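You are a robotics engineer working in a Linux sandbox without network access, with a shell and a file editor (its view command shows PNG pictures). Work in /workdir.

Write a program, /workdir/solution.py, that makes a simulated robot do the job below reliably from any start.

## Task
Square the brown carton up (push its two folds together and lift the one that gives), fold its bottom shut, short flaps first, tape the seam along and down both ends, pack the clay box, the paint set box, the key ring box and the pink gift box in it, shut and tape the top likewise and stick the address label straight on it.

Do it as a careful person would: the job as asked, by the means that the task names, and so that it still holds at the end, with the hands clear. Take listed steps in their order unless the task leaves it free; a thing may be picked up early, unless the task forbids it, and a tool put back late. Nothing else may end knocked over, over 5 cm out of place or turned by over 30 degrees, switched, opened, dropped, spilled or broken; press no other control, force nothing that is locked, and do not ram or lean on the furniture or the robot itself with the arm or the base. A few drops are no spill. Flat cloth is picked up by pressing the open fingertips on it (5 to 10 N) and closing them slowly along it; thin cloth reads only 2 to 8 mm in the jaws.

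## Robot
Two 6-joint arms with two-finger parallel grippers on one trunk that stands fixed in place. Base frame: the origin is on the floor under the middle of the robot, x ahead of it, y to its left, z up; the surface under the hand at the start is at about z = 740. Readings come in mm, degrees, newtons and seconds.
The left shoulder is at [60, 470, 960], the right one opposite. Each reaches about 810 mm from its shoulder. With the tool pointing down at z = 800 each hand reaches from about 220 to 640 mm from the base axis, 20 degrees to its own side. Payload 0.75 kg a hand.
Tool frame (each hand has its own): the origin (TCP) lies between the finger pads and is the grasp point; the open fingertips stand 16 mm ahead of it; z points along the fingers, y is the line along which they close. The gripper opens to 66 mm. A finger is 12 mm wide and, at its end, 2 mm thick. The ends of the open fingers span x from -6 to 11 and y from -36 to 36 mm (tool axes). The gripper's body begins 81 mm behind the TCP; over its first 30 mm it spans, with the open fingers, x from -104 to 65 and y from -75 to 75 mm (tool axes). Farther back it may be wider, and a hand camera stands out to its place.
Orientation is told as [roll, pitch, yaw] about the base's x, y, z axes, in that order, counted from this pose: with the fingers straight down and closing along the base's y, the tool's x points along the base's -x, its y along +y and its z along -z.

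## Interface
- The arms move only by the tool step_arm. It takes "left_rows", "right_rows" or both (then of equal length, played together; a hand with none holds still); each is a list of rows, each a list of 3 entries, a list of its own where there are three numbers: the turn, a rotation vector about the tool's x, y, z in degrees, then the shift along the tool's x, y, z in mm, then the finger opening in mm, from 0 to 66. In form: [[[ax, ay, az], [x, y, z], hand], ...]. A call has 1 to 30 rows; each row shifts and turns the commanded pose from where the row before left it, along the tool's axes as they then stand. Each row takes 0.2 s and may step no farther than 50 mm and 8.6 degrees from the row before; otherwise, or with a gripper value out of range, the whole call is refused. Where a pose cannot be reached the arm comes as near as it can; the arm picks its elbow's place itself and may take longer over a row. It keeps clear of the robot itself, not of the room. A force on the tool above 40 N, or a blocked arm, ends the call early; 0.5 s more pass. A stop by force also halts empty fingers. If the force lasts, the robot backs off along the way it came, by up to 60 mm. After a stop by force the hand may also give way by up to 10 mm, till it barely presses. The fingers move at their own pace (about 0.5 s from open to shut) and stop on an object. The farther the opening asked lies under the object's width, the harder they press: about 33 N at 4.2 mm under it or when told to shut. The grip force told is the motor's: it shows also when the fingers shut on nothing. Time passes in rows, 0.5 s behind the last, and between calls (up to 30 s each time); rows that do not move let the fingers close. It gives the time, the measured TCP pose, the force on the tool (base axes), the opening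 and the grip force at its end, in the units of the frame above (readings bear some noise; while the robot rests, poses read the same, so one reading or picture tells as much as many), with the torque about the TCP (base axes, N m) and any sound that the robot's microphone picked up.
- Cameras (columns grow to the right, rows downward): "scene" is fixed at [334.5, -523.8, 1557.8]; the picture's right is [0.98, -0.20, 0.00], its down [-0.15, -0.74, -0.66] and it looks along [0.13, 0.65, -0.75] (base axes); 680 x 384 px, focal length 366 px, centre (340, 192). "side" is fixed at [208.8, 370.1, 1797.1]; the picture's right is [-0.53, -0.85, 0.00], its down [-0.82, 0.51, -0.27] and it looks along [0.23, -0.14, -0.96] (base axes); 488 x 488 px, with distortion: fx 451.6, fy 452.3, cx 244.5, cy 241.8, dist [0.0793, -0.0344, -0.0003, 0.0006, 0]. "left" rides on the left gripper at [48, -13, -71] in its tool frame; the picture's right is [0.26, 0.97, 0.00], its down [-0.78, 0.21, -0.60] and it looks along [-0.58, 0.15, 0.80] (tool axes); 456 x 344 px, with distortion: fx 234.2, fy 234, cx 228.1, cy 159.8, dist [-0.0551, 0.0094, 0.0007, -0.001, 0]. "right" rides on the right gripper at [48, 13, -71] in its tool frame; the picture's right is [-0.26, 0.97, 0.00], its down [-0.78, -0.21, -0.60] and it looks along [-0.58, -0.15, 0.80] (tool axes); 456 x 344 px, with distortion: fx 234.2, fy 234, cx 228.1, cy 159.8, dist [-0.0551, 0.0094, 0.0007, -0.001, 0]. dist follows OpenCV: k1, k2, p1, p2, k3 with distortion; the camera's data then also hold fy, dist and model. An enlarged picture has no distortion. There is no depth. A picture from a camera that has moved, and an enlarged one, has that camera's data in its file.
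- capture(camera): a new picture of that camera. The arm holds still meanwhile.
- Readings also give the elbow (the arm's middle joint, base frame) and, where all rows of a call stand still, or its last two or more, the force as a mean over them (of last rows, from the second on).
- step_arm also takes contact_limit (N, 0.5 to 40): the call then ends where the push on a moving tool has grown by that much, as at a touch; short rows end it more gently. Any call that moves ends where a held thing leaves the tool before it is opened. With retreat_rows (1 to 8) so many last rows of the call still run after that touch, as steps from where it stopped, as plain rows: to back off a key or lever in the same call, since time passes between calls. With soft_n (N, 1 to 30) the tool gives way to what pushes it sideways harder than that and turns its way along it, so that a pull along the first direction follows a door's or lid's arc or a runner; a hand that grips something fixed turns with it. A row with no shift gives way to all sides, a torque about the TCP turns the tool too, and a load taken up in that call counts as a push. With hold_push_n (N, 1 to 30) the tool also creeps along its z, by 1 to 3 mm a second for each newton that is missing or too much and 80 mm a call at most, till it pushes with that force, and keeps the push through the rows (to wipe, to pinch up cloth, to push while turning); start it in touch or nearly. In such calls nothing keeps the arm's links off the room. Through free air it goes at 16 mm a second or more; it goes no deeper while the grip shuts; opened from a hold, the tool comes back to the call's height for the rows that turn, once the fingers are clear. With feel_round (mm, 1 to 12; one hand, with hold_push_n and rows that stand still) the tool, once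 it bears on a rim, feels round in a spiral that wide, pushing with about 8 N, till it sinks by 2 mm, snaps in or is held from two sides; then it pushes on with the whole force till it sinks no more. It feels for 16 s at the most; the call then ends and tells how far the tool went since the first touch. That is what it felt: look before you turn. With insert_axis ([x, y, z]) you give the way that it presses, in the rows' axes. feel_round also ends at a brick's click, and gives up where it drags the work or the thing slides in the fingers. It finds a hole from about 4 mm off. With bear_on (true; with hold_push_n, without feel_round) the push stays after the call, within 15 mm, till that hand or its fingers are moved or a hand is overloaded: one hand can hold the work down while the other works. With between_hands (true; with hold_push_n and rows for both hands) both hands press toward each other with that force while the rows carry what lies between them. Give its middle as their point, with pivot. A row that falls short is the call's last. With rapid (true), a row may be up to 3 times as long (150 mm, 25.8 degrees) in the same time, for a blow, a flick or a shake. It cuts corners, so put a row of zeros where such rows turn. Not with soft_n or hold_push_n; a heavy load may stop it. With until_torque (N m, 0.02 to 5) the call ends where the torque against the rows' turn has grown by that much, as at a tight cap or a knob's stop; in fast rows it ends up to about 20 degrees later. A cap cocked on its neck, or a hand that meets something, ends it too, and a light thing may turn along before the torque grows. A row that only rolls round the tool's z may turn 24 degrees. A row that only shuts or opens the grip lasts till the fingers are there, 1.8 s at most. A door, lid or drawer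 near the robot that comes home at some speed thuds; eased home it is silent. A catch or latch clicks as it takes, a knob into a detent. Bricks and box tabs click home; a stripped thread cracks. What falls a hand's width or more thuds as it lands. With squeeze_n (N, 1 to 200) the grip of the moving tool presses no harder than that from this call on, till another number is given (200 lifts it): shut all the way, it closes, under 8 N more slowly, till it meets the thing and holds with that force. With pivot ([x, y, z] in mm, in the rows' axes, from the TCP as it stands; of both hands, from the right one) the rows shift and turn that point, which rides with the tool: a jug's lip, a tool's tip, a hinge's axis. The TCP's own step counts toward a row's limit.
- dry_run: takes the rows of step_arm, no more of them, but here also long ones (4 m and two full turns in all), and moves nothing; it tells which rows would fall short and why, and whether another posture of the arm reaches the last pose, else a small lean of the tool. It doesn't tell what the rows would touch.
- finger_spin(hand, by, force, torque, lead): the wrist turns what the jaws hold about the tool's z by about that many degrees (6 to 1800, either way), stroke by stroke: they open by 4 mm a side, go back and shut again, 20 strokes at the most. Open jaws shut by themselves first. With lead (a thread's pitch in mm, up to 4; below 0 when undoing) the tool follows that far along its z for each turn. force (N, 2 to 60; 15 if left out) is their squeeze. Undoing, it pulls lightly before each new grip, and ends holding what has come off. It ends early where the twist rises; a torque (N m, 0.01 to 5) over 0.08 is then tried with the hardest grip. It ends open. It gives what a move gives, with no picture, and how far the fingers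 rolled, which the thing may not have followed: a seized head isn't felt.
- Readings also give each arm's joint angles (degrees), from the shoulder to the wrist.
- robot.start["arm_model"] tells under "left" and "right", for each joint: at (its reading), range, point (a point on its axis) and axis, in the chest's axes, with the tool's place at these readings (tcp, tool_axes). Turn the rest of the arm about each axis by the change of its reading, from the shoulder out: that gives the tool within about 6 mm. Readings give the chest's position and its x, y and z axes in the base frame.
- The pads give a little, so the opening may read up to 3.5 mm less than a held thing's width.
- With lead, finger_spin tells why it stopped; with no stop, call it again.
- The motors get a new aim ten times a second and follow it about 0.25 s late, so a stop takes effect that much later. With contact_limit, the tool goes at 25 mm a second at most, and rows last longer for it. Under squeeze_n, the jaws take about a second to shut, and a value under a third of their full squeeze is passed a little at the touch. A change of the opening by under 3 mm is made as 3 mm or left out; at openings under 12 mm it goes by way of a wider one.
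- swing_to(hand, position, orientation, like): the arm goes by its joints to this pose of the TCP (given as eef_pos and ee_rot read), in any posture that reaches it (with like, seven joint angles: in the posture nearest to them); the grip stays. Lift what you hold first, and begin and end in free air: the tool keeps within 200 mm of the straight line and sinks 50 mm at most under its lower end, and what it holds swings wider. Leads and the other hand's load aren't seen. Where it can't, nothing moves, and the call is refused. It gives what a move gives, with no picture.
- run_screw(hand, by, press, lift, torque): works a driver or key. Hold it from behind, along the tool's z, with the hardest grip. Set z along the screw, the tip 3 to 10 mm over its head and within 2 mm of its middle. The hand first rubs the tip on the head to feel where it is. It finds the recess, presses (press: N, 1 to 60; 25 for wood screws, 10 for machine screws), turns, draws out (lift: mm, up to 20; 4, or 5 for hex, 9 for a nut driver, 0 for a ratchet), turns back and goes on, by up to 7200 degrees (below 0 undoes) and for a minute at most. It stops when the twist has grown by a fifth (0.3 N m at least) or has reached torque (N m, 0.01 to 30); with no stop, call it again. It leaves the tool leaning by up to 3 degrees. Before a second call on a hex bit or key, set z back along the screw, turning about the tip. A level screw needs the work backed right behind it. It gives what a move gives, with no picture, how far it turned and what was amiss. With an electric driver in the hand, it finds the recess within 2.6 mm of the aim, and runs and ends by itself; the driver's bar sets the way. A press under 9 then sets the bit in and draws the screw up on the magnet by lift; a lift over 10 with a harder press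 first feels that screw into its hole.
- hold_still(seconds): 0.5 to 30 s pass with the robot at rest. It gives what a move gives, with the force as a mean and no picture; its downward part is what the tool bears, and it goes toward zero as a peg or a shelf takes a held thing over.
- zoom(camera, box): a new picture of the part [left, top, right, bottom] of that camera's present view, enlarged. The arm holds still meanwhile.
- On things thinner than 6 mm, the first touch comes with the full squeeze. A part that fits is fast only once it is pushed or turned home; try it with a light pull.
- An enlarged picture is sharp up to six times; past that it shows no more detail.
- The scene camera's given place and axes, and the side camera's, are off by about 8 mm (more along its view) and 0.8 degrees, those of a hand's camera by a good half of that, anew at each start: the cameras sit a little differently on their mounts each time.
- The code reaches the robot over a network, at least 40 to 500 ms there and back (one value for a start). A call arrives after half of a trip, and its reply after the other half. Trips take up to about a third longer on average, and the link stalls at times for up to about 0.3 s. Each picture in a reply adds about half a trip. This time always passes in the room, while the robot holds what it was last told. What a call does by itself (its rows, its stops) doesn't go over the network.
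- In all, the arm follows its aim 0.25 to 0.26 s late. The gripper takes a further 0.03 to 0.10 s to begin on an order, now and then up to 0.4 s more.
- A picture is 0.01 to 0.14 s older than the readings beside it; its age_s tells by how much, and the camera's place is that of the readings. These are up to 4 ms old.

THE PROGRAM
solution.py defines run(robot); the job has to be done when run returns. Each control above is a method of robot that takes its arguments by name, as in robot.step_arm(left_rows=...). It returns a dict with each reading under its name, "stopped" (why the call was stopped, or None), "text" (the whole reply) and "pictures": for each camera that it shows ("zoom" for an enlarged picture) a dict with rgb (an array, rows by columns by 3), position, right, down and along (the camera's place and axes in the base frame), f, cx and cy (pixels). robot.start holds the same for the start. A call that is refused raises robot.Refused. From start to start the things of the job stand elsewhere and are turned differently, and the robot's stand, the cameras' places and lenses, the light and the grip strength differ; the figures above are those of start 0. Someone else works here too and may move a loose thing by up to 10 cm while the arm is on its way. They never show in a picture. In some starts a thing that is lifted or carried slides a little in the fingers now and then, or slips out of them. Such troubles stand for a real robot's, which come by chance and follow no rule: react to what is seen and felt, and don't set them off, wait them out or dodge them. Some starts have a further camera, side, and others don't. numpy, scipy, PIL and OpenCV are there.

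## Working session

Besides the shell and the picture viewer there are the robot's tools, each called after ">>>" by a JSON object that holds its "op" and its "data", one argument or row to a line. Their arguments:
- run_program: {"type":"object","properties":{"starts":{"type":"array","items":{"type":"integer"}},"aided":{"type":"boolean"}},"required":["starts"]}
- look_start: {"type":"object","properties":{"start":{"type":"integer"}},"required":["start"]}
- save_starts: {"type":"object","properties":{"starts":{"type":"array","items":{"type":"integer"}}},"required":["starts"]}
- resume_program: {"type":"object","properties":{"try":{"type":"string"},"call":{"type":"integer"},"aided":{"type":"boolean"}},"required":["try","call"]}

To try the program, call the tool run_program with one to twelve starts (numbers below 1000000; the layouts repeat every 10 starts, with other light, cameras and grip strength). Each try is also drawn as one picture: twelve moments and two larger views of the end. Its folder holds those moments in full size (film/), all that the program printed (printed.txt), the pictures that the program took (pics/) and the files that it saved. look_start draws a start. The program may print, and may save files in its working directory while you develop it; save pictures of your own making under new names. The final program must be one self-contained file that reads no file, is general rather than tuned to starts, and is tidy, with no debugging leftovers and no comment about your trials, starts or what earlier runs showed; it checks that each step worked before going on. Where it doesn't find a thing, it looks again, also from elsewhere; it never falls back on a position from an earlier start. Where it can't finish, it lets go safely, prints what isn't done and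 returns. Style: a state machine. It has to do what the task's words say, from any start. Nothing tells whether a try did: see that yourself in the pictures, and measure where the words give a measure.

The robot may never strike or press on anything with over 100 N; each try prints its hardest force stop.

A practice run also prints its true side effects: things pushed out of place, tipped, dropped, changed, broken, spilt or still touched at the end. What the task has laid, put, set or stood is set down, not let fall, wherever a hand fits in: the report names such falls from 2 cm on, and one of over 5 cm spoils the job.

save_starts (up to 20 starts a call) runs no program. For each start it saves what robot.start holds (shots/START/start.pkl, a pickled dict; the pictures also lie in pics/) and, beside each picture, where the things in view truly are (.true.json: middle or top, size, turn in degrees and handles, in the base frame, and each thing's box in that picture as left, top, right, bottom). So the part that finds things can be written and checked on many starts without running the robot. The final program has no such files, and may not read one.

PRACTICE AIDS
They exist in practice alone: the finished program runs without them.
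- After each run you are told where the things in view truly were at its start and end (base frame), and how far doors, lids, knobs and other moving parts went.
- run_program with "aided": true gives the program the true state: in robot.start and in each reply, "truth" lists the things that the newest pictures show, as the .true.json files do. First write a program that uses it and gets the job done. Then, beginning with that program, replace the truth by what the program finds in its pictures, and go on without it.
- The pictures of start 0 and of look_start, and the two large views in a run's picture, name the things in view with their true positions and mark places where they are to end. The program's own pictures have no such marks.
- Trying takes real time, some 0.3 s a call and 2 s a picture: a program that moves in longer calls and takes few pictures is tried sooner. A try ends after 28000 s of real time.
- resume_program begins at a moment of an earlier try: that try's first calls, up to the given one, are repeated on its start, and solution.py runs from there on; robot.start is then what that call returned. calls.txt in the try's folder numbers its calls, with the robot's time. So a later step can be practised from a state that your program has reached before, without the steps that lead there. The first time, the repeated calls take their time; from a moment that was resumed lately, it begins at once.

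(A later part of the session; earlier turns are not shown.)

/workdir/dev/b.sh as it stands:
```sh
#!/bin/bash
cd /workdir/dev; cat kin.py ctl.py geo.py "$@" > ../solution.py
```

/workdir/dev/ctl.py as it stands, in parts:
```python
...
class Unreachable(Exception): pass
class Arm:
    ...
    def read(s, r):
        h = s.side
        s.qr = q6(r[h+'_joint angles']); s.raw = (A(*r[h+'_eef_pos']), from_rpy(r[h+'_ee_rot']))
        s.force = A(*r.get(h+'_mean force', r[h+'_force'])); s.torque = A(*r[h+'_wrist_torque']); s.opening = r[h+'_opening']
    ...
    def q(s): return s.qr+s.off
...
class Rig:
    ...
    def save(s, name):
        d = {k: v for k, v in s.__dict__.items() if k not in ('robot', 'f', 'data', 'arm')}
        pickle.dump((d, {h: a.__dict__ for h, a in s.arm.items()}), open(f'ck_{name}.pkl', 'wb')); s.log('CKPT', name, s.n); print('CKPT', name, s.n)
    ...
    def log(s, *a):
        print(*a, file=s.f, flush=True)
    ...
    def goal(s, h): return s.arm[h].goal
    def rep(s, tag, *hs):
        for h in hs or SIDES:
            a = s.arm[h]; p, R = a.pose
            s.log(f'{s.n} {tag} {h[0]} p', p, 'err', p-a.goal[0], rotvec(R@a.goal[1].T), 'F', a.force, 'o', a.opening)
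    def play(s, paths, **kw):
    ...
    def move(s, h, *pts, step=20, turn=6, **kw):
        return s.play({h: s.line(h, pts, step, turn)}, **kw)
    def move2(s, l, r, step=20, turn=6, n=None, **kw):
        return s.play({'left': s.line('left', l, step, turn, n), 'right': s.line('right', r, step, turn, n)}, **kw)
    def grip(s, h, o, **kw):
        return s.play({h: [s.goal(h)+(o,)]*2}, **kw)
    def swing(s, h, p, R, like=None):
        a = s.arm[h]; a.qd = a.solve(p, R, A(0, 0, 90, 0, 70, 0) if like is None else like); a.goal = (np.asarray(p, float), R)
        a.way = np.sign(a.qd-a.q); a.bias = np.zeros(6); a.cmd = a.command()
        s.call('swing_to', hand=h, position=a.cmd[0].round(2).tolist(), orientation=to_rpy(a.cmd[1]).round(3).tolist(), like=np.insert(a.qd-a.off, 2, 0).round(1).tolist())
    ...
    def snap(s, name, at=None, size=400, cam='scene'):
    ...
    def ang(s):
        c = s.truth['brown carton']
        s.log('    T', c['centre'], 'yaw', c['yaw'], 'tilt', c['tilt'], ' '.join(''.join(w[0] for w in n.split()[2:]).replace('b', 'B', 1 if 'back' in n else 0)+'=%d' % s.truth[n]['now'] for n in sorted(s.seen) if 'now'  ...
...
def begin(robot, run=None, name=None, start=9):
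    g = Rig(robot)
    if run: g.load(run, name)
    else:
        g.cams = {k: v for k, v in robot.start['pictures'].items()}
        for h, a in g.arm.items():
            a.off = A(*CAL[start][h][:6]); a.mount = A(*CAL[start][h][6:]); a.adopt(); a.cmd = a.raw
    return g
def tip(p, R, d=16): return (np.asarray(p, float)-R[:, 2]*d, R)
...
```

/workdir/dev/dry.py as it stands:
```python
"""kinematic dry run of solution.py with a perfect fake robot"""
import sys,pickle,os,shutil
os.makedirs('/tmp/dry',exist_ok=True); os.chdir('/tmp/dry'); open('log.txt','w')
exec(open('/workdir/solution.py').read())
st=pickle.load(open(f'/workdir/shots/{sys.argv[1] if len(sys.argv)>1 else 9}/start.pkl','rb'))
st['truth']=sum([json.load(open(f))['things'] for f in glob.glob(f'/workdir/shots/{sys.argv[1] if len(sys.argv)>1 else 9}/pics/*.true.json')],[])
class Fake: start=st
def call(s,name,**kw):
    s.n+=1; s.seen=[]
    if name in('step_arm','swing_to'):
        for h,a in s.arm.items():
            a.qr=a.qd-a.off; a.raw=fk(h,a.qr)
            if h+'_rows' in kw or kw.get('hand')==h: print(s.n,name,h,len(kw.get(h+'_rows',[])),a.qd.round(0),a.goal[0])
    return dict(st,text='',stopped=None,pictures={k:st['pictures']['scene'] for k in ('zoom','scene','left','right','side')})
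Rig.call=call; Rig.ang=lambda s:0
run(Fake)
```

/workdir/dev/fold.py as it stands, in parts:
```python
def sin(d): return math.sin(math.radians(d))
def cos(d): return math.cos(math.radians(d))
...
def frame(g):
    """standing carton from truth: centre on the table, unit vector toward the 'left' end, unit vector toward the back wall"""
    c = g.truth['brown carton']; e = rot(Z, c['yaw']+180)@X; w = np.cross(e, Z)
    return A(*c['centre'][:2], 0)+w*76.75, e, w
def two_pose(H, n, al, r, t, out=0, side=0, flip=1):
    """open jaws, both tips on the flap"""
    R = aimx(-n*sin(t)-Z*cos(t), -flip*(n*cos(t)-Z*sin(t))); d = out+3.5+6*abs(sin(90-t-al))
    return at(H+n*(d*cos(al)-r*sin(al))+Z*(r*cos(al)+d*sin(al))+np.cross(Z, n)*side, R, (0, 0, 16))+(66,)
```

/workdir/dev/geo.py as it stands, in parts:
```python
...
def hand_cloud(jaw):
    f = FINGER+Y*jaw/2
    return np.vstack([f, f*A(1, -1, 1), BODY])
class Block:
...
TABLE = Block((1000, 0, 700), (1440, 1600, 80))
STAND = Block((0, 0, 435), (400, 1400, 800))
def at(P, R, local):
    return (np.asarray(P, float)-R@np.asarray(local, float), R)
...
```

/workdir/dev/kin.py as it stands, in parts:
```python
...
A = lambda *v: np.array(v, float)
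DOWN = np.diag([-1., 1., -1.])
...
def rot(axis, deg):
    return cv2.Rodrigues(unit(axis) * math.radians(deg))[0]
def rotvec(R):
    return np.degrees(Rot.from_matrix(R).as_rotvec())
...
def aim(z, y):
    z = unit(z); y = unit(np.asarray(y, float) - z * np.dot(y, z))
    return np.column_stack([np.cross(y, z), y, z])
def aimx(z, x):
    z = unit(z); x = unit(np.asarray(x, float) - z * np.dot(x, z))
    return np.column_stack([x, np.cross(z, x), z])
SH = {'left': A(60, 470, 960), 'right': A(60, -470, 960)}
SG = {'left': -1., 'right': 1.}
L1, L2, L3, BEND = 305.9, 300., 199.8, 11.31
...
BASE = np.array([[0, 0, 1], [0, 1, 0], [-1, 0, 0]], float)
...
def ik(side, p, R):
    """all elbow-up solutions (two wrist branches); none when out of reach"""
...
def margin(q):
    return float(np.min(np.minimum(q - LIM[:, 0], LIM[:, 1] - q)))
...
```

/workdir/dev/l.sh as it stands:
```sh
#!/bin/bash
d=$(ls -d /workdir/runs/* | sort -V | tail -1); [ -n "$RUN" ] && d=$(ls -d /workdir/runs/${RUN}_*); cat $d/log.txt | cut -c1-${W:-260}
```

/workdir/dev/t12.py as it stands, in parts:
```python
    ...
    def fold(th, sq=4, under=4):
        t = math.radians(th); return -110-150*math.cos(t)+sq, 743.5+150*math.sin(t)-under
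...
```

```bash
cd /workdir/runs
for r in 022 023 024 025 026 027; do echo == $r; cut -c1-150 ${r}_start9/log.txt | head -16; done
```

```text
== 022
    T [393.0, 66.0, 742.0] yaw -92.0 tilt 0 Bbf=0 Btf=0 Bw=111 lbf=0 lw=68 rbf=0 rtf=0 rw=68
    T [393.0, 66.0, 742.0] yaw -92.0 tilt 0 Bbf=0 Btf=0 Bw=111 lbf=0 lw=68 rbf=0 rtf=0 rw=68
    T [393.0, 66.0, 742.0] yaw -92.0 tilt 0 Bbf=0 Btf=0 Bw=111 lbf=0 lw=68 rbf=0 rtf=0 rw=68
    T [393.0, 66.0, 742.0] yaw -92.0 tilt 0 Bbf=0 Btf=0 Bw=111 lbf=0 ltf=0 lw=68 rbf=0 rtf=0 rw=68
    T [393.0, 66.0, 742.0] yaw -92.0 tilt 0 Bbf=0 Btf=0 Bw=111 lbf=0 ltf=0 lw=68 rbf=0 rtf=0 rw=68
    T [393.0, 66.0, 742.0] yaw -92.0 tilt 0 Bbf=0 Btf=0 Bw=111 lbf=0 ltf=0 lw=68 rbf=0 rtf=0 rw=68
CKPT free 38
== 023
42 on r p [ 387.6 -107.   888.4] err [ 0.6 -0.2 -0.8] [-0.   0.4 -0.2] F [-5.1 -5.6  1.4] o 46.0
== 024
42 on r p [389.2 -86.2 909.2] err [ 1.5 -1.5 -1.7] [-0.2  0.1 -0.1] F [-5.8 -6.4  0.2] o 65.9
43 top r p [395.3  94.9 868. ] err [ 1.6  7.6 19.4] [ 1.9 -0.5 -0.6] F [-3.2 -4.4  9.2] o 65.9
    T [398.0, 154.0, 742.0] yaw -92.0 tilt 0 Bbf=0 Btf=0 Bw=63 fbf=0 ftf=0 lw=116 rbf=0 rtf=0 rw=116
    T [398.0, 155.0, 742.0] yaw -92.0 tilt 0 Bbf=0 Btf=0 Bw=111 fbf=0 rbf=0 rtf=0 rw=68
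CKPT r150 46
47 on r p [399.3 122.4 932.6] err [ 2.5  4.1 25.5] [ 2.4 -0.8 -0.5] F [-5.  -9.  12.5] o 64.2
== 025
27 150 r p [416.7 115.2 887.1] err [15.2  2.2 39.3] [ 3.2 -0.9 -1.8] F [ -8.  -15.9  20.3] o 64.2
    T [415.0, 110.0, 742.0] yaw -92.0 tilt 0 Bbf=0 Btf=0 Bw=45 fbf=0 ftf=0 lw=135 rbf=0 rtf=0 rw=135
  STOPPED 29 stopped in row 4 (right hand): the force on the tool passed its limit at 40 N (the readings are from after the stop); the commanded pose 
  NOTE 29 stops so far: 1, the hardest at 40 N
29 162 r p [423.5 131.1 888.7] err [0. 0. 0.] [0. 0. 0.] F [1.5 2.  1.2] o 65.4
    T [422.0, 127.0, 742.0] yaw -92.0 tilt 0 Bbf=0 Btf=0 Bw=45 fbf=0 ftf=0 lw=135 rbf=0 rtf=0 rw=135
CKPT deep 30
  NOTE 31 stops so far: 1, the hardest at 40 N
  NOTE 32 stops so far: 1, the hardest at 40 N
32 rest r p [397.4 -74.6 955. ] err [-0.8 -0.6 -5.3] [-0.6  0.4  0.4] F [ 0.4  1.6 -5.4] o 65.9
    T [397.0, 84.0, 742.0] yaw -89.0 tilt 0 Bbf=0 Btf=0 Bw=111 fbf=0 lw=68 rbf=0 rtf=0 rw=68
CKPT rest 33
== 026
  NOTE 34 stops so far: 1, the hardest at 40 N
  NOTE 35 stops so far: 1, the hardest at 40 N
  NOTE 36 stops so far: 1, the hardest at 40 N
36 at l p [394.8 189.8 818.6] err [-0.3  0.8 -0.7] [ 0.3 -0.1 -0.3] F [-5.1  2.7  3.9] o 65.7
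36 at r p [399.6 -77.3 825.9] err [-0.2 -0.1 -1.3] [-0.1 -0.2  0.2] F [-5.5 -4.3  3.3] o 65.9
    T [397.0, 84.0, 742.0] yaw -89.0 tilt 0 Bbf=0 Btf=0 Bw=111 fbf=0 lbf=0 ltf=0 lw=68 rbf=0 rtf=0 rw=68
  NOTE 38 stops so far: 1, the hardest at 40 N
38 sq l p [397.8 177.5 817.7] err [ 2.4  4.5 -1.6] [ 0.4 -0.2  0.1] F [-5.5  4.8  4.4] o 65.7
38 sq r p [404.2 -65.9 824.8] err [ 4.6 -4.7 -2.5] [-0.2 -0.1 -0.4] F [-5.5 -6.   3.7] o 65.9
    T [399.0, 75.0, 759.0] yaw -88.0 tilt 9 Btf=0 Bw=116 fbf=0 ftf=0 lbf=0 ltf=0 lw=63 rbf=0 rtf=0 rw=63
  NOTE 40 stops so far: 1, the hardest at 40 N
40 up l p [418.4 169.8 894.4] err [ 0.5  0.9 -1.6] [0.5 0.  0. ] F [-4.6  2.9  4.2] o 65.7
40 up r p [423.3 -70.8 903. ] err [ 1.2 -1.8 -1. ] [-0.3 -0.2 -0.2] F [-7.  -4.7  5.2] o 65.9
    T [403.0, 72.0, 778.0] yaw -87.0 tilt 17 Bbf=0 Btf=0 Bw=116 lbf=0 ltf=0 lw=63 rbf=0 rtf=0 rw=63
  NOTE 42 stops so far: 1, the hardest at 40 N
42 rolled l p [422.1 172.9 901.8] err [4.2 3.9 1.8] [-0.1 -0.1  0.7] F [ 1.5 -0.4 -4.3] o 65.7
== 027
27 132 r p [403.3  85.  889.3] err [ 2.4  1.4 10.3] [ 0.9 -0.2 -0.2] F [-5.5 -6.7  5.8] o 65.4
    T [401.0, 80.0, 742.0] yaw -91.0 tilt 0 Bbf=0 Btf=0 Bw=46 fbf=0 ftf=0 lbf=0 lw=134 rbf=0 rtf=0 rw=134
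134.0 134.0
29 100 r p [392.4   7.8 926.1] err [-1.3  3.3  5.6] [ 0.6 -0.3  0.2] F [ 8.   8.4 -0.5] o 65.5
    T [396.0, 73.0, 742.0] yaw -91.0 tilt 0 Bbf=0 Btf=0 Bw=77 fbf=0 ftf=0 lbf=0 lw=103 rbf=0 rtf=0 rw=103
103.0 103.0
CKPT b100 30
31 out r p [391.8  -3.  928.7] err [-1.9  2.5  5.2] [ 0.6 -0.2  0.2] F [ 6.4  9.4 -0.3] o 65.7
    T [396.0, 73.0, 742.0] yaw -91.0 tilt 0 Bbf=0 Btf=0 Bw=81 fbf=0 ftf=0 lbf=0 lw=98 rbf=0 rtf=0 rw=98
98.9 98.9
33 out r p [391.3 -11.8 929.1] err [-2.4  3.6  2.6] [0.4 0.1 0.3] F [ 7.5  8.5 -2.8] o 65.7
    T [396.0, 73.0, 742.0] yaw -91.0 tilt 0 Bbf=0 Btf=0 Bw=84 fbf=0 ftf=0 lbf=0 lw=95 rbf=0 rtf=0 rw=95
95.3 95.3
35 out r p [393.4 -24.  929.9] err [-0.2  1.4  0.5] [ 0.1 -0.2  0.3] F [ 8.3  7.7 -1. ] o 65.9
    T [396.0, 73.0, 742.0] yaw -91.0 tilt 0 Bbf=0 Btf=0 Bw=89 fbf=0 ftf=0 lbf=0 lw=90 rbf=0 rtf=0 rw=90
90.6 90.6
```

```bash
cd /workdir; ls pics | head -50; ls runs/001*/ runs/002*/ | head -60
```

```text
all_scene.png
m.png
runs/002_start4/:
calls.txt
card.png
card1.png
card2.png
card3.png
carton.png
film
film.png
gun.png
pics
printed.txt
side.png
solution.pyls: cannot access 'runs/001*/': No such file or directory
```

View /workdir/runs/002_start4/card.png

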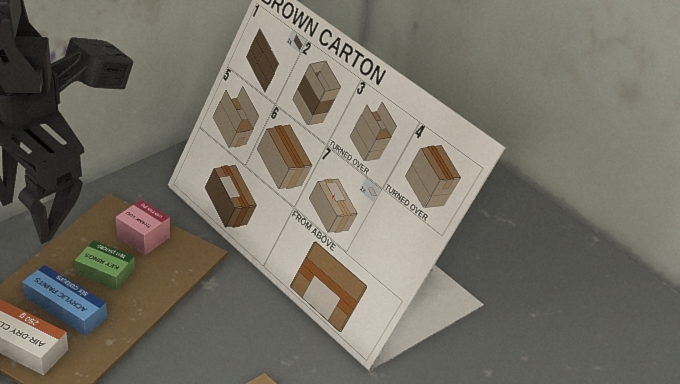

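View /workdir/runs/002_start4/gun.png

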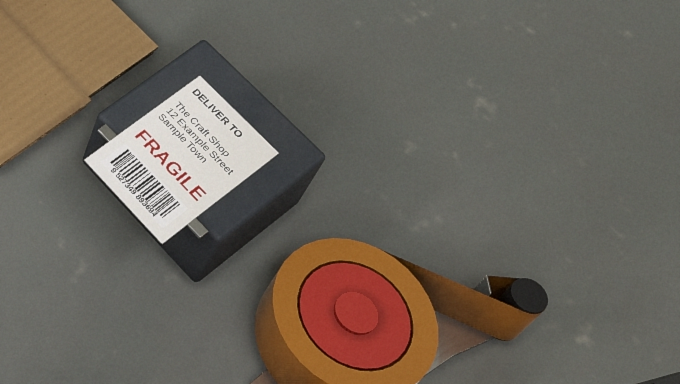

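```bash
cd /workdir/runs/002_start4; python3 -c "
import cv2,numpy as np
ims=[cv2.imread(f) for f in ('card1.png','card2.png','card3.png')]
print([i.shape for i in ims])
h=520
cv2.imwrite('/workdir/pics/m.png',np.hstack([cv2.resize(i,(int(i.shape[1]*h/i.shape[0]),h)) for i in ims]))"
```

```text
[(384, 680, 3), (384, 680, 3), (384, 680, 3)]
```

View /workdir/pics/m.png

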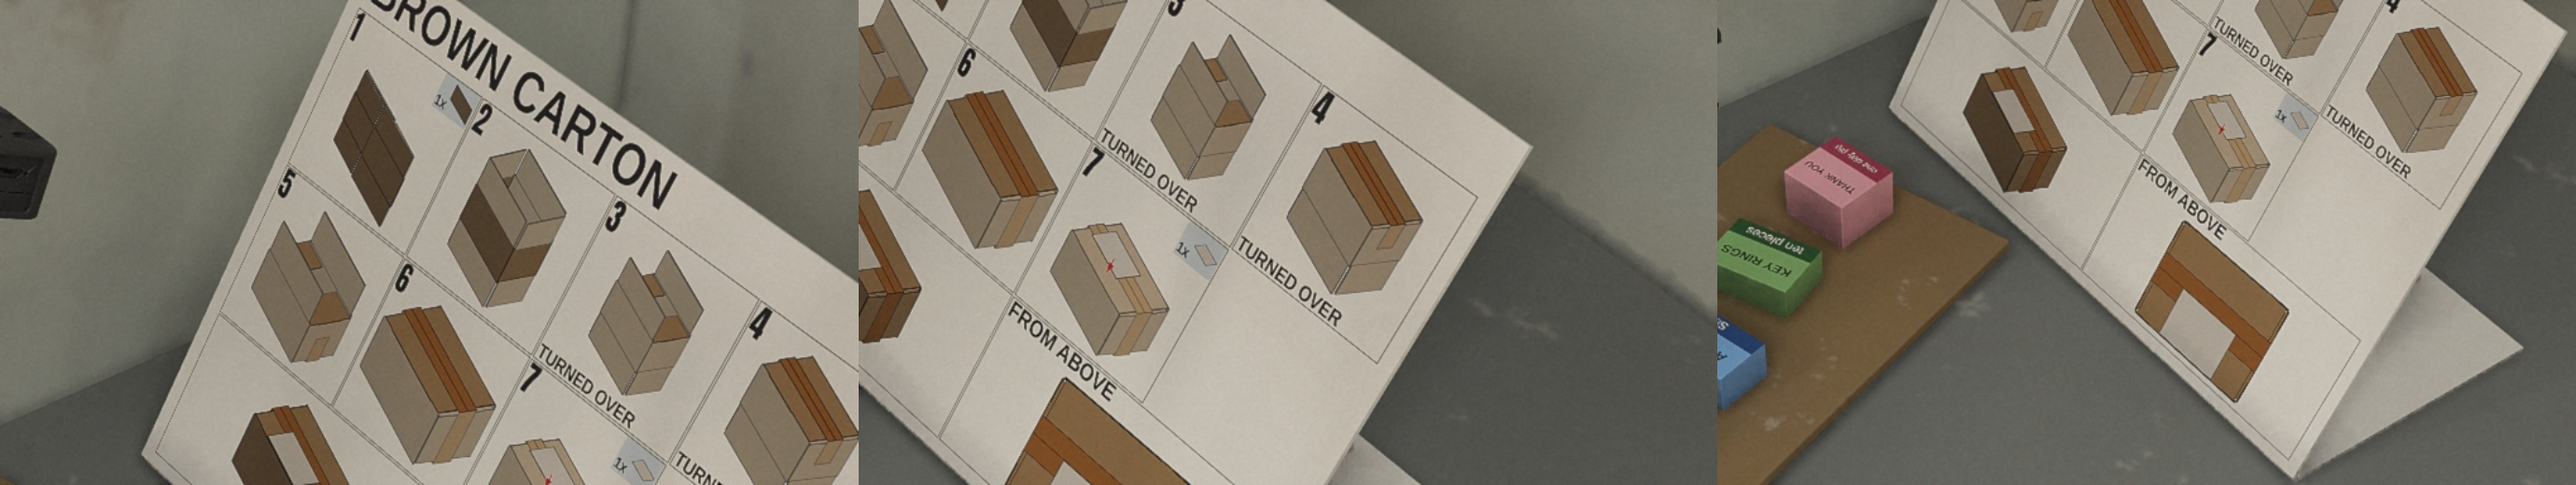

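```bash
cd /workdir/dev; cat >> fold.py <<'E'
def straddle(H, n, c, depth, jaw, flip=1, roll=12, side=0):
    """jaws astride the end wall hinged at H; their middle lies c inside it"""
    R = aim(-Z, flip*n); R = R@rot(Y, roll)
    return at(H-n*c-Z*depth+np.cross(Z, n)*side, R, (0, 0, 16))+(jaw,)
E
cat > t27.py <<'E'
def run(robot):
    g = begin(robot, '038', 'c0'); C = A(400, 40, 930)
    def look(n): g.snap(n, C, 480, cam='side'); g.log(n, 't', g.r['time_s'], [g.truth['brown carton '+k]['now'] for k in ('left bottom flap', 'right bottom flap', 'front bottom flap', 'back bottom flap', 'left wall') if 'brown carton '+k in g.truth], g.arm['left'].force, g.arm['right'].force, g.arm['left'].opening, g.arm['right'].opening)
    look('start')
    O, e, w = frame(g)
    P = lambda s, c, d, jaw: straddle(O+s*e*110+Z*913.5, s*e, c, d, jaw, s, roll=-12)
    def go(*ws): g.move2([P(1, *x) for x in ws], [P(-1, *x) for x in ws], step=12)
    go((-5, -70, 66), (9, -25, 66)); look('over')
    for o in (18, 12, 0):
        go((9, 32, 66)); look('down')
        go((4, 32, o), (4, 32, o), (4, 32, o), (4, 32, o)); look(f'shut{o}')
        go((9, 32, 66), (9, 32, 66), (9, -25, 66)); look('rest')
        g.save(f'o{o}')
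E
python3 - <<'E'
exec(open('kin.py').read()); exec(open('geo.py').read()); exec(open('fold.py').read())
for roll in (12,-12):
    p,R,j=straddle(A(0,110,913.5),Y,4,32,14,1,roll); P=hand_cloud(14)@R.T+p; Q=P[P[:,2]<995]; print(roll,Q[:,0].min(),Q[:,0].max())
E
./b.sh fold.py t27.py
```

```text
12 -44.63595105252848 128.23609105558012
-12 -82.06005539972517 31.849252995067733
```

```bash
cd /workdir/dev; sed -i 's/s, roll=-12)/s, roll=-10, side=-15*s)/' t27.py; ./b.sh fold.py t27.py
```

```text
(no output)
```

>>> {"op": "resume_program", "data": {
  "try": "runs/038_start9",
  "call": 122,
  "aided": true
}}

```text
start 9: the program ran to its end; ended at 225 s after 21 calls; force stops 0; side effects: none; picture: runs/040_start9/film.png
truly, at the start (base frame, mm): brown carton middle [430.0, 100.0, 742.0], turned -90.0 degrees; clay box middle [344.0, 476.0, 765.0], turned 67.0 degrees; brown carton inside top [385.0, 100.0, 818.0], turned -90.0 degrees; paint set box middle [415.0, 441.0, 763.0], turned 60.0 degrees; key ring box middle [487.0, 406.0, 761.0], turned 70.0 degrees; pink gift box middle [559.0, 371.0, 767.0], turned 57.0 degrees; address label middle [469.0, -250.0, 815.0], turned -90.0 degrees; brown carton back bottom flap middle [341.0, -50.0, 751.0], turned to 0.0 degrees (shut 90.0, open 0.0); brown carton back wall middle [430.0, -50.0, 751.0], turned to 178.0 degrees (shut 90.0, open 0.0); brown carton front bottom flap middle [341.0, 100.0, 742.0], turned to 0.0 degrees (shut 90.0, open 0.0); brown carton left bottom flap middle [345.0, 135.0, 748.0], turned to 0.0 degrees (shut 90.0, open 0.0); order ware board middle [449.0, 419.0, 744.0], turned 64.0 degrees; brown carton left wall middle [430.0, 135.0, 748.0], turned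 to 2.0 degrees (shut 90.0, open 0.0); door lever middle [89.0, 671.0, 1021.0], turned to -0.0 degrees (shut 0.0, open 40.0); brown carton back top flap middle [519.0, -50.0, 751.0], turned to 0.0 degrees (shut 90.0, open 0.0); brown carton front top flap middle [519.0, 100.0, 742.0], turned to 0.0 degrees (shut 90.0, open 0.0)
truly, at the end (base frame, mm): brown carton middle [335.0, 60.0, 866.0], turned -89.0 degrees; clay box middle [344.0, 476.0, 765.0], turned 67.0 degrees; brown carton inside top [412.0, 61.0, 911.0], turned -89.0 degrees; paint set box middle [415.0, 441.0, 763.0], turned 60.0 degrees; key ring box middle [487.0, 406.0, 761.0], turned 70.0 degrees; pink gift box middle [559.0, 371.0, 767.0], turned 57.0 degrees; address label middle [469.0, -250.0, 815.0], turned -90.0 degrees; brown carton right bottom flap middle [415.0, -18.0, 901.0], turned to 109.3 degrees (shut 90.0, open 0.0); brown carton left bottom flap middle [409.0, 134.0, 901.0], turned to 109.3 degrees (shut 90.0, open 0.0); brown carton right wall middle [414.0, -54.0, 866.0], turned to 87.3 degrees (shut 90.0, open 0.0); brown carton left wall middle [410.0, 170.0, 866.0], turned to 87.3 degrees (shut 90.0, open 0.0); brown carton back bottom flap middle [489.0, 56.0, 955.0], turned to -1.4 degrees (shut 90.0, open 0.0); brown carton front bottom flap middle [334.0, 60.0, 955.0], turned to -0.6 degrees (shut 90.0, open 0.0); brown carton back wall middle [489.0, 56.0, 866.0], turned to 92.7 degrees (shut 90.0, open 0.0); brown carton right top flap middle [414.0, -54.0, 782.0], turned to -0.0 degrees (shut 90.0, open 0.0); brown carton left top flap middle [410.0, 170.0, 782.0], turned to -0.0 degrees (shut 90.0, open 0.0)
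truly, parts that move: brown carton back bottom flap turns from 90 (shut) to 0 (open) degrees: 0 at the start, -1.5 to 0 on the way, -1.4 at the end; brown carton back wall turns from 90 (shut) to 0 (open) degrees: 178 at the start, 90.8 to 178 on the way, 92.7 at the end; brown carton front bottom flap turns from 90 (shut) to 0 (open) degrees: 0 at the start, -0.6 to 0 on the way, -0.6 at the end; brown carton left bottom flap turns from 90 (shut) to 0 (open) degrees: 0 at the start, 0 to 172 on the way, 109.3 at the end; brown carton left wall turns from 90 (shut) to 0 (open) degrees: 2 at the start, 2 to 89.2 on the way, 87.3 at the end; door lever turns from 0 (shut) to 40 (open) degrees: -0 at the start, -0 to -0 on the way, -0 at the end; brown carton back top flap turns from 90 (shut) to 0 (open) degrees: 0 at the start, 0 to 0 on the way, 0 at the end; brown carton front top flap turns from 90 (shut) to 0 (open) degrees: 0 at the start, 0 to 0 on the way, 0 at the end
CKPT o18 131
CKPT o12 137
CKPT o0 143
```

```bash
cd /workdir/dev; ./l.sh
```

```text
start t 204.9 [63.6, 62.5, -0.6, -1.5, 87.3] [ 8.8 -5.4 -1.6] [ 9.6 11.  -1.4] 0.0 0.0
over t 208.2 [63.6, 65.0, -0.6, -1.5, 87.3] [0.9 0.  3.7] [1.5 1.1 4.8] 65.7 65.7
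down t 210.0 [125.4, 120.8, -0.6, -1.5, 87.4] [ 0.8 -0.3  7.2] [0.3 1.8 7.5] 65.7 65.7
shut18 t 211.6 [150.5, 156.0, -0.6, -1.5, 88.2] [ 6.9 -8.2  0.2] [10.1 14.3  1.2] 19.2 17.5
rest t 213.8 [80.6, 82.8, -0.6, -1.4, 87.4] [ 1.2 -3.  -4.6] [ 2.2  3.2 -5. ] 65.9 65.9
CKPT o18 131
down t 215.7 [124.7, 124.0, -0.6, -1.4, 87.4] [ 1.1 -1.8  6.8] [0.5 1.6 4.3] 65.9 65.9
shut12 t 217.3 [162.1, 164.8, -0.6, -1.4, 87.4] [ 8.6 -8.7  0.1] [ 9.8 13.1  0.6] 12.9 12.3
rest t 219.6 [100.6, 101.3, -0.6, -1.4, 87.4] [ 1.2 -1.4 -5.7] [ 1.9  2.8 -4.7] 65.7 65.9
CKPT o12 137
down t 221.4 [126.1, 125.3, -0.6, -1.4, 87.4] [ 0.4 -0.6  5.2] [1.1 1.1 4.4] 65.7 65.9
shut0 t 223.0 [172.0, 172.0, -0.6, -1.4, 89.2] [ 8.7 -6.7  0.3] [ 9.  10.4  0.2] 6.5 7.0
rest t 225.2 [109.3, 109.3, -0.6, -1.4, 87.3] [ 1.3 -1.3 -6.3] [ 1.3  2.4 -4.8] 65.9 65.9
CKPT o0 143
```

```bash
cd /workdir/dev
cat > t28.py <<'E'
def run(robot):
    g = begin(robot, '040', 'o18'); C = A(400, 20, 930)
    def look(n): g.rep(n); g.snap(n, C, 480, cam='side'); g.ang()
    look('start')
    O, e, w = frame(g)
    g.move2([(g.goal('left')[0]+Z*90,), (g.goal('left')[0]+A(-20, 100, 130),)], [(g.goal('right')[0]+Z*90,), (g.goal('right')[0]+A(-20, -20, 130),)])
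    RR = aimx(-Z*cos(10)+e*sin(10), e); P = O-w*76.75-e*5+Z*930
    g.swing('right', *tip(P+Z*100-e*40, aimx(-Z*cos(25)+e*sin(25), e)), like=A(50, 0, 100, 30, 70, 120))
    g.move('right', tip(P+Z*85-e*40, aimx(-Z*cos(25)+e*sin(25), e))+(24,), tip(P+Z*45-e*10, aimx(-Z*cos(20)+e*sin(20), e)), tip(P, RR), step=12); g.grip('right', 0); look('held')
    O2 = A(420, 10, 0); T = rot(Z, 62)
    path = [tip(O+(O2-O)*k+rot(Z, 62*k)@(P-O)+Z*dz, rot(Z, 62*k)@RR) for k, dz in ((0, 6), (.25, 6), (.5, 6), (.75, 6), (1, 6), (1, 0))]
    g.move('right', *path, step=10, turn=3); g.grip('right', 24)
    g.move('right', (g.goal('right')[0]+Z*75,)); look('turned')
    g.save('turned')
    g.log(frame(g)); O, e, w = frame(g) if abs(g.truth['brown carton']['yaw']+25) < 15 else (O2, T@e, T@w)
    def both(al, r=50, out=0, t=50): return [two_pose(O+s*w*75+Z*917, s*w, al, r, t, out, flip=1) for s in (1, -1)]
    def go(ws, **kw): g.move2([x[0] for x in ws], [x[1] for x in ws], **kw)
    g.move('right', (g.goal('right')[0]-w*80+Z*10,))
    s = both(0, 100, 40)
    g.swing('left', *s[0][:2], like=A(30, 0, 100, 30, 70, 0)); g.swing('right', *s[1][:2], like=A(30, 0, 100, 30, 70, 0))
    go([s, both(0, out=10)]); look('lat')
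    last = 0
    for al in (20, 50, 95):
        go([both(a, out=-6) for a in np.arange(last+5, al+1, 5)]); look(f'l{al}'); last = al
    g.save('longs')
    go([both(a) for a in np.arange(85, 20, -10)]); look('rel')
    g.save('rel')
E
./b.sh fold.py t28.py; python3 dry.py 9 | tail -22
```

```text
Traceback (most recent call last):
  File "/workdir/dev/dry.py", line 16, in <module>
    run(Fake)
    ~~~^^^^^^
  File "<string>", line 291, in run
  File "<string>", line 164, in move2
  File "<string>", line 144, in play
  File "<string>", line 99, in row
  File "<string>", line 94, in solve
Unreachable: right [ 424.7  -46.4 1044.3] [ 0.2  0.  -1. ]
```

>>> {"op": "resume_program", "data": {
  "try": "runs/040_start9",
  "call": 131,
  "aided": true
}}

```text
start 9: the program crashed; ended at 214 s after 1 calls; force stops 0; side effects: none; picture: runs/041_start9/film.png
truly, at the start (base frame, mm): brown carton middle [430.0, 100.0, 742.0], turned -90.0 degrees; clay box middle [344.0, 476.0, 765.0], turned 67.0 degrees; brown carton inside top [385.0, 100.0, 818.0], turned -90.0 degrees; paint set box middle [415.0, 441.0, 763.0], turned 60.0 degrees; key ring box middle [487.0, 406.0, 761.0], turned 70.0 degrees; pink gift box middle [559.0, 371.0, 767.0], turned 57.0 degrees; address label middle [469.0, -250.0, 815.0], turned -90.0 degrees; brown carton back bottom flap middle [341.0, -50.0, 751.0], turned to 0.0 degrees (shut 90.0, open 0.0); brown carton back wall middle [430.0, -50.0, 751.0], turned to 178.0 degrees (shut 90.0, open 0.0); brown carton front bottom flap middle [341.0, 100.0, 742.0], turned to 0.0 degrees (shut 90.0, open 0.0); brown carton left bottom flap middle [345.0, 135.0, 748.0], turned to 0.0 degrees (shut 90.0, open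 0.0); order ware board middle [449.0, 419.0, 744.0], turned 64.0 degrees; brown carton left wall middle [430.0, 135.0, 748.0], turned to 2.0 degrees (shut 90.0, open 0.0); door lever middle [89.0, 671.0, 1021.0], turned to -0.0 degrees (shut 0.0, open 40.0); brown carton back top flap middle [519.0, -50.0, 751.0], turned to 0.0 degrees (shut 90.0, open 0.0); brown carton front top flap middle [519.0, 100.0, 742.0], turned to 0.0 degrees (shut 90.0, open 0.0)
truly, at the end (base frame, mm): brown carton middle [332.0, 56.0, 866.0], turned -89.0 degrees; clay box middle [344.0, 476.0, 765.0], turned 67.0 degrees; brown carton inside top [409.0, 57.0, 911.0], turned -89.0 degrees; paint set box middle [415.0, 441.0, 763.0], turned 60.0 degrees; key ring box middle [487.0, 406.0, 761.0], turned 70.0 degrees; pink gift box middle [559.0, 371.0, 767.0], turned 57.0 degrees; address label middle [469.0, -250.0, 815.0], turned -90.0 degrees; brown carton right bottom flap middle [412.0, -20.0, 918.0], turned to 82.8 degrees (shut 90.0, open 0.0); brown carton left bottom flap middle [406.0, 128.0, 919.0], turned to 80.6 degrees (shut 90.0, open 0.0); brown carton right wall middle [411.0, -58.0, 866.0], turned to 87.4 degrees (shut 90.0, open 0.0); brown carton left wall middle [407.0, 166.0, 866.0], turned to 87.4 degrees (shut 90.0, open 0.0); brown carton back bottom flap middle [487.0, 52.0, 955.0], turned to -1.4 degrees (shut 90.0, open 0.0); brown carton front bottom flap middle [332.0, 56.0, 955.0], turned to -0.6 degrees (shut 90.0, open 0.0); brown carton back wall middle [486.0, 52.0, 866.0], turned to 92.6 degrees (shut 90.0, open 0.0); brown carton right top flap middle [411.0, -58.0, 782.0], turned to -0.0 degrees (shut 90.0, open 0.0); brown carton left top flap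 middle [407.0, 166.0, 782.0], turned to 0.0 degrees (shut 90.0, open 0.0)
truly, parts that move: brown carton back bottom flap turns from 90 (shut) to 0 (open) degrees: 0 at the start, -1.5 to 0 on the way, -1.4 at the end; brown carton back wall turns from 90 (shut) to 0 (open) degrees: 178 at the start, 91.8 to 178 on the way, 92.6 at the end; brown carton front bottom flap turns from 90 (shut) to 0 (open) degrees: 0 at the start, -0.6 to 0 on the way, -0.6 at the end; brown carton left bottom flap turns from 90 (shut) to 0 (open) degrees: 0 at the start, 0 to 150.5 on the way, 80.6 at the end; brown carton left wall turns from 90 (shut) to 0 (open) degrees: 2 at the start, 2 to 88.2 on the way, 87.4 at the end; door lever turns from 0 (shut) to 40 (open) degrees: -0 at the start, -0 to -0 on the way, -0 at the end; brown carton back top flap turns from 90 (shut) to 0 (open) degrees: 0 at the start, 0 to 0 on the way, 0 at the end; brown carton front top flap turns from 90 (shut) to 0 (open) degrees: 0 at the start, 0 to 0 on the way, 0 at the end
Traceback (most recent call last):
  File "solution.py", line 291, in run
    g.move2([(g.goal('left')[0]+Z*90,), (g.goal('left')[0]+A(-20, 100, 130),)], [(g.goal('right')[0]+Z*90,), (g.goal('right')[0]+A(-20, -20, 130),)])
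    ~~~~~~~^^^^^^^^^^^^^^^^^^^^^^^^^^^^^^^^^^^^^^^^^^^^^^^^^^^^^^^^^^^^^^^^^^^^^^^^^^^^^^^^^^^^^^^^^^^^^^^^^^^^^^^^^^^^^^^^^^^^^^^^^^^^^^^^^^^^^^^^^^
  File "solution.py", line 164, in move2
    return s.play({'left': s.line('left', l, step, turn, n), 'right': s.line('right', r, step, turn, n)}, **kw)
           ~~~~~~^^^^^^^^^^^^^^^^^^^^^^^^^^^^^^^^^^^^^^^^^^^^^^^^^^^^^^^^^^^^^^^^^^^^^^^^^^^^^^^^^^^^^^^^^^^^^^
  File "solution.py", line 144, in play
    rows = {h+'_rows': [s.arm[h].row(*path[min(j, len(path)-1)]) for j in range(i, min(n, i+30))] for h, path in paths.items()}
                        ~~~~~~~~~~~~^^^^^^^^^^^^^^^^^^^^^^^^^^^^
  File "solution.py", line 99, in row
    q = s.solve(p, R)
  File "solution.py", line 94, in solve
    if not qs: raise Unreachable(f'{s.side} {p} {R[:,2]}')
               ^^^^^^^^^^^^^^^^^^^^^^^^^^^^^^^^^^^^^^^^^^^
<run_path>.Unreachable: right [ 424.7  -46.4 1044.3] [ 0.2  0.  -1. ]
```

```bash
cd /workdir/dev; ./l.sh; python3 mos.py 4 400 's0*.jpg'
```

```text
131 start l p [420.2 154.2 953.5] err [-1.  -1.4 -0.7] [-0.   0.2 -0.6] F [ 1.2 -3.  -4.6] o 65.9
131 start r p [423.2 -46.6 951.4] err [-1.6 -0.1 -2.9] [-0.5  0.3  0.5] F [ 2.2  3.2 -5. ] o 65.9
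    T [332.0, 56.0, 866.0] yaw -89.0 tilt 90 Bbf=-1 Bw=92 fbf=0 lbf=80 ltf=0 lw=87 rbf=82 rtf=0 rw=87
/workdir/runs/041_start9 1 (400, 1600, 3)
```

```bash
cd /workdir/dev; cat > plan.py <<'E'
def hand_balls(jaw):
    """the hand as spheres [x, y, z, radius] in the tool frame"""
    b = [(2*k, s*(jaw/2+1+4.2*k), 12-19*k, 7+7.5*k) for s in (-1, 1) for k in (0, .5, 1, 1.7, 2.4, 3.2)]
    b += [(-4, y, -88, 29) for y in (-56, -28, 0, 28, 56)]
    b += [(-80, 0, -112, 36), (-48, 0, -108, 33), (50, -10, -74, 22), (50, 10, -74, 22), (0, 0, -125, 44), (0, 0, -165, 44), (0, 0, -205, 44)]
    return np.array(b)
def arm_balls(h, q, jaw, held=None):
    p, R, elbow, wrist = fk(h, q, True); b = hand_balls(jaw)
    if held is not None: b = np.vstack([b, held])
    links = np.vstack([np.linspace(wrist, elbow, 8)[1:], np.linspace(elbow, SH[h], 7)[1:-1]])
    return np.vstack([b[:, :3]@R.T+p, links]), np.append(b[:, 3], np.full(len(links), 42.)), wrist
class Space:
    """joint space of one arm among blocks and the other arm"""
    def __init__(s, h, jaw, blocks, other, held=None, off=0):
        s.h, s.jaw, s.held, s.other, s.off = h, jaw, held, other, off
        s.c, s.R, s.half = (np.array([getattr(b, k) for b in blocks]) for k in ('c', 'R', 'half'))
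    def room(s, q):
        P, r, wrist = arm_balls(s.h, q, s.jaw, s.held)
        if margin(q-s.off) < 2 or q[2] > 170 or q[2] < 20 or abs(q[4]) < 12 or (wrist[0] < 265 and wrist[2] < 912): return -1e3
        d = np.abs((P-s.c[:, None])@s.R)-s.half[:, None]
        d = np.linalg.norm(np.maximum(d, 0), axis=-1)+np.minimum(d.max(-1), 0)
        e = np.linalg.norm(P[:, None]-s.other[0], axis=-1)-s.other[1]-10
        return min((d-r).min(), (e-r[:, None]).min())
    def steps(s, a, b):
        return np.linspace(a, b, 2+int(np.abs(b-a)@A(10, 10, 7, 4, 4, 2)/22))[1:]
    def open(s, a, b, ok):
        qs = s.steps(a, b)
        return all(ok(q) for k in (4, 2, 6, 0, 1, 3, 5, 7) for q in qs[k::8])
    def path(s, a, b, gap=22):
        ends = [(q, s.room(q)) for q in (a, b)]
        ok = lambda q: s.room(q) > min([gap]+[c-2+np.abs(q-e).max()*.8 for e, c in ends])
        if s.open(a, b, ok): return [a, b]
        rng = np.random.default_rng(0); trees = [[[a]], [[b]]]
        for i in range(1500):
            mine, theirs = trees[i % 2], trees[1-i % 2]
            k = rng.random(); q = a+(b-a)*k+rng.normal(size=6)*A(14, 18, 22, 16, 18, 16)*(1+i/300)-A(0, 12, 6, 0, 0, 0)
            near = lambda tree, q: min(tree, key=lambda w: np.abs(w[-1]-q).sum())
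            w = near(mine, q); q = w[-1]+(q-w[-1])*min(1, (6+30*rng.random())/np.abs(q-w[-1]).max())
            if not s.open(w[-1], q, ok): continue
            mine.append(w+[q]); v = near(theirs, q)
            if s.open(q, v[-1], ok):
                way = w+[q]+v[::-1]; way = way[::-1] if i % 2 else way
                out, j = [a], 0
                while j < len(way)-1:
                    j = next(k for k in range(len(way)-1, j, -1) if k == j+1 or s.open(way[j], way[k], ok)); out.append(way[j])
                return out
        raise Unreachable(f'no free way for the {s.h} arm')
def space(g, h, jaw=None, blocks=None):
    a, o = g.arm[h], g.arm[OTHER[h]]
    return Space(h, a.jaw if jaw is None else jaw, g.blocks() if blocks is None else blocks, arm_balls(o.side, o.qd, o.jaw, o.held), a.held, a.off)
OTHER = {'left': 'right', 'right': 'left'}
Arm.held = None
def joint_rows(h, way, jaw, step=42, turn=7.5):
    rows = []
    for a, b in zip(way, way[1:]):
        ps = [fk(h, q) for q in np.linspace(a, b, 9)]
        n = max(max(np.linalg.norm(u[0]-v[0])/step, np.linalg.norm(rotvec(u[1].T@v[1]))/turn) for u, v in zip(ps, ps[1:]))*8
        rows += [fk(h, q)+(jaw,) for q in np.linspace(a, b, 1+math.ceil(max(n, np.abs(b-a).max()/12, 1e-3)))[1:]]
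    return rows
def go(g, h, p, R, jaw=None, **kw):
    a = g.arm[h]; jaw = a.jaw if jaw is None else jaw
    qs = [q for q in ik(h, p, R) if q[4]*a.qd[4] > 0 and margin(q-a.off) > 2]
    if not qs: raise Unreachable(f'{h} {p} {R[:,2]} {ik(h, p, R)}')
    S = space(g, h, max(jaw, a.jaw)); t = time.process_time()
    way = S.path(a.qd, qs[0]); g.log('  go', h, len(way), 'room %.0f %.0f' % (S.room(a.qd), S.room(qs[0])), 'cpu %.1f' % (time.process_time()-t), qs[0])
    return g.play({h: joint_rows(h, way, jaw, **kw)})
Rig.go = go
Rig.extra = []
ROOM = [TABLE, STAND, Block((755, 350, 873), (230, 420, 270)), Block((500, 760, 1000), (2000, 260, 2000))]
Rig.blocks = lambda g: ROOM+[Block((495, -250, 778), (120, 118, 76)), Block((430, -250, 815), (40, 76, 4))]+g.extra
def carton_block(O, e, top=992):
    return Block(A(O[0], O[1], (740+top)/2), (227, 157, top-740), np.column_stack([e, np.cross(Z, e), Z]))
E
python3 - <<'E'
import re
s=open('kin.py').read()
old=s[s.index("def fk("):s.index("def ik(")]
new='''def turn(k, deg):
    c, s = math.cos(math.radians(deg)), math.sin(math.radians(deg))
    return np.array((((1, 0, 0), (0, c, -s), (0, s, c)), ((c, 0, s), (0, 1, 0), (-s, 0, c)), ((c, -s, 0), (s, c, 0), (0, 0, 1)))[k])
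def fk(side, q, links=False):
    s = SG[side]
    R1 = turn(2, s * q[0])
    elbow = SH[side] + R1 @ turn(1, q[1] + BEND)[:, 2] * L1
    R3 = R1 @ turn(1, q[1] + q[2] - 90)
    wrist = elbow + R3[:, 0] * L2
    R = R3 @ turn(0, s * q[3]) @ turn(1, q[4]) @ turn(0, s * q[5]) @ BASE
    p = wrist + R[:, 2] * L3
    return (p, R, elbow, wrist) if links else (p, R)
'''
open('kin.py','w').write(s.replace(old,new))
E
cat > b.sh <<'E'
#!/bin/bash
cd /workdir/dev; cat kin.py ctl.py geo.py plan.py "$@" > ../solution.py
E
cat > t28.py <<'E'
def run(robot):
    g = begin(robot, '040', 'o18'); C = A(400, 20, 930)
    def look(n): g.rep(n); g.snap(n, C, 480, cam='side'); g.ang()
    O, e, w = frame(g); g.extra = [carton_block(O, e)]
    g.move2([(g.goal('left')[0]+Z*70,)], [(g.goal('right')[0]+Z*70,)])
    g.go('left', A(380, 300, 1060), DOWN)
    RR = aimx(-Z*cos(10)+e*sin(10), e); P = O-w*76.75-e*5+Z*930
    g.go('right', *tip(P+Z*85-e*40, aimx(-Z*cos(25)+e*sin(25), e)), 24)
    g.move('right', tip(P+Z*45-e*10, aimx(-Z*cos(20)+e*sin(20), e)), tip(P, RR), step=12); g.grip('right', 0); look('held')
    O2 = A(420, 10, 0); T = rot(Z, 62)
    path = [tip(O+(O2-O)*k+rot(Z, 62*k)@(P-O)+Z*dz, rot(Z, 62*k)@RR) for k, dz in ((0, 6), (.25, 6), (.5, 6), (.75, 6), (1, 6), (1, 0))]
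    g.move('right', *path, step=10, turn=3); g.grip('right', 24)
    g.move('right', (g.goal('right')[0]+Z*75,)); look('turned')
    g.save('turned')
    g.log(frame(g)); O, e, w = frame(g) if abs(g.truth['brown carton']['yaw']+25) < 15 else (O2, T@e, T@w)
    g.extra = [carton_block(O, e)]
    def both(al, r=50, out=0, t=50): return [two_pose(O+s*w*75+Z*917, s*w, al, r, t, out, flip=1) for s in (1, -1)]
    def go(ws, **kw): g.move2([x[0] for x in ws], [x[1] for x in ws], **kw)
    s = both(0, 70, 30)
    g.go('right', *s[1]); g.go('left', *s[0])
    go([both(0, out=10)]); look('lat')
    last = 0
    for al in (20, 50, 95):
        go([both(a, out=-6) for a in np.arange(last+5, al+1, 5)]); look(f'l{al}'); last = al
    g.save('longs')
    go([both(a) for a in np.arange(85, 20, -10)]); look('rel')
    g.save('rel')
E
./b.sh fold.py t28.py; python3 dry.py 9 | tail -22; cat /tmp/dry/log.txt | grep go
```

```text
133 step_arm left 4 [28.  0. 89. -0. 90. 28.] [ 380.  300. 1060.]
134 step_arm right 15 [ 55.  24.  66.  15.  70. 141.] [ 332.9    4.2 1029.5]
135 step_arm right 9 [ 61.  45.  42.   5.  84. 149.] [332.1  48.2 945.8]
136 step_arm right 2 [ 61.  45.  42.   5.  84. 149.] [332.1  48.2 945.8]
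138 step_arm right 26 [47. 39. 54. 10. 90. 74.] [392.1 -61.9 945.8]
139 step_arm right 2 [47. 39. 54. 10. 90. 74.] [392.1 -61.9 945.8]
140 step_arm right 4 [ 47.  41.  35.  10. 106.  77.] [ 392.1  -61.9 1020.8]
CKPT turned 141
142 step_arm right 17 [ 45.   0. 116.  44.  20. 126.] [ 363.4 -101.   997.3]
143 step_arm left 11 [24. 38. 58. 50. 88. 83.] [476.6 121.  997.3]
144 step_arm left 2 [26. 39. 61. 50. 85. 82.] [467.5 103.2 977.3]
144 step_arm right 2 [ 46.   5. 114.  48.  18. 122.] [372.5 -83.2 977.3]
146 step_arm left 5 [30. 39. 61. 51. 81. 84.] [451.7  72.1 974.1]
146 step_arm right 5 [ 47.  11. 107.  43.  18. 129.] [388.3 -52.1 974.1]
148 step_arm left 6 [32. 40. 63. 51. 78. 83.] [441.8  52.8 958.3]
148 step_arm right 6 [ 48.  16. 103.  44.  16. 128.] [398.2 -32.8 958.3]
150 step_arm left 9 [33. 42. 65. 52. 75. 80.] [436.9  43.2 925.3]
150 step_arm right 9 [ 49.  21. 102.  56.  13. 115.] [403.1 -23.2 925.3]
CKPT longs 151
152 step_arm left 7 [29. 39. 61. 51. 82. 84.] [452.1  73.  974.7]
152 step_arm right 7 [ 47.  11. 107.  43.  18. 129.] [387.9 -53.  974.7]
CKPT rel 153
  go left 2 room 13 103 cpu 0.0 [28.   0.5 89.5 -0.  90.1 28. ]
  go right 3 room 13 20 cpu 0.0 [ 54.9  24.   65.9  15.4  70.2 141.2]
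  go right 3 room 10 30 cpu 0.0 [ 44.8   0.3 116.2  43.7  20.2 126.2]
  go left 2 room 123 30 cpu 0.0 [23.6 38.1 58.2 49.9 88.5 83. ]
```

```bash
cd /workdir/dev; sed -i 's/out=0, t=50): return/out=0, t=40): return/' t28.py; ./b.sh fold.py t28.py; python3 dry.py 9 | tail -5
```

```text
150 step_arm right 9 [ 49.  23.  94.  20.  26. 151.] [404.  -21.5 926.6]
CKPT longs 151
152 step_arm left 7 [32. 38. 57. 40. 83. 91.] [451.6  72.  977.1]
152 step_arm right 7 [ 48.  13.  98.  18.  31. 153.] [388.4 -52.  977.1]
CKPT rel 153
```

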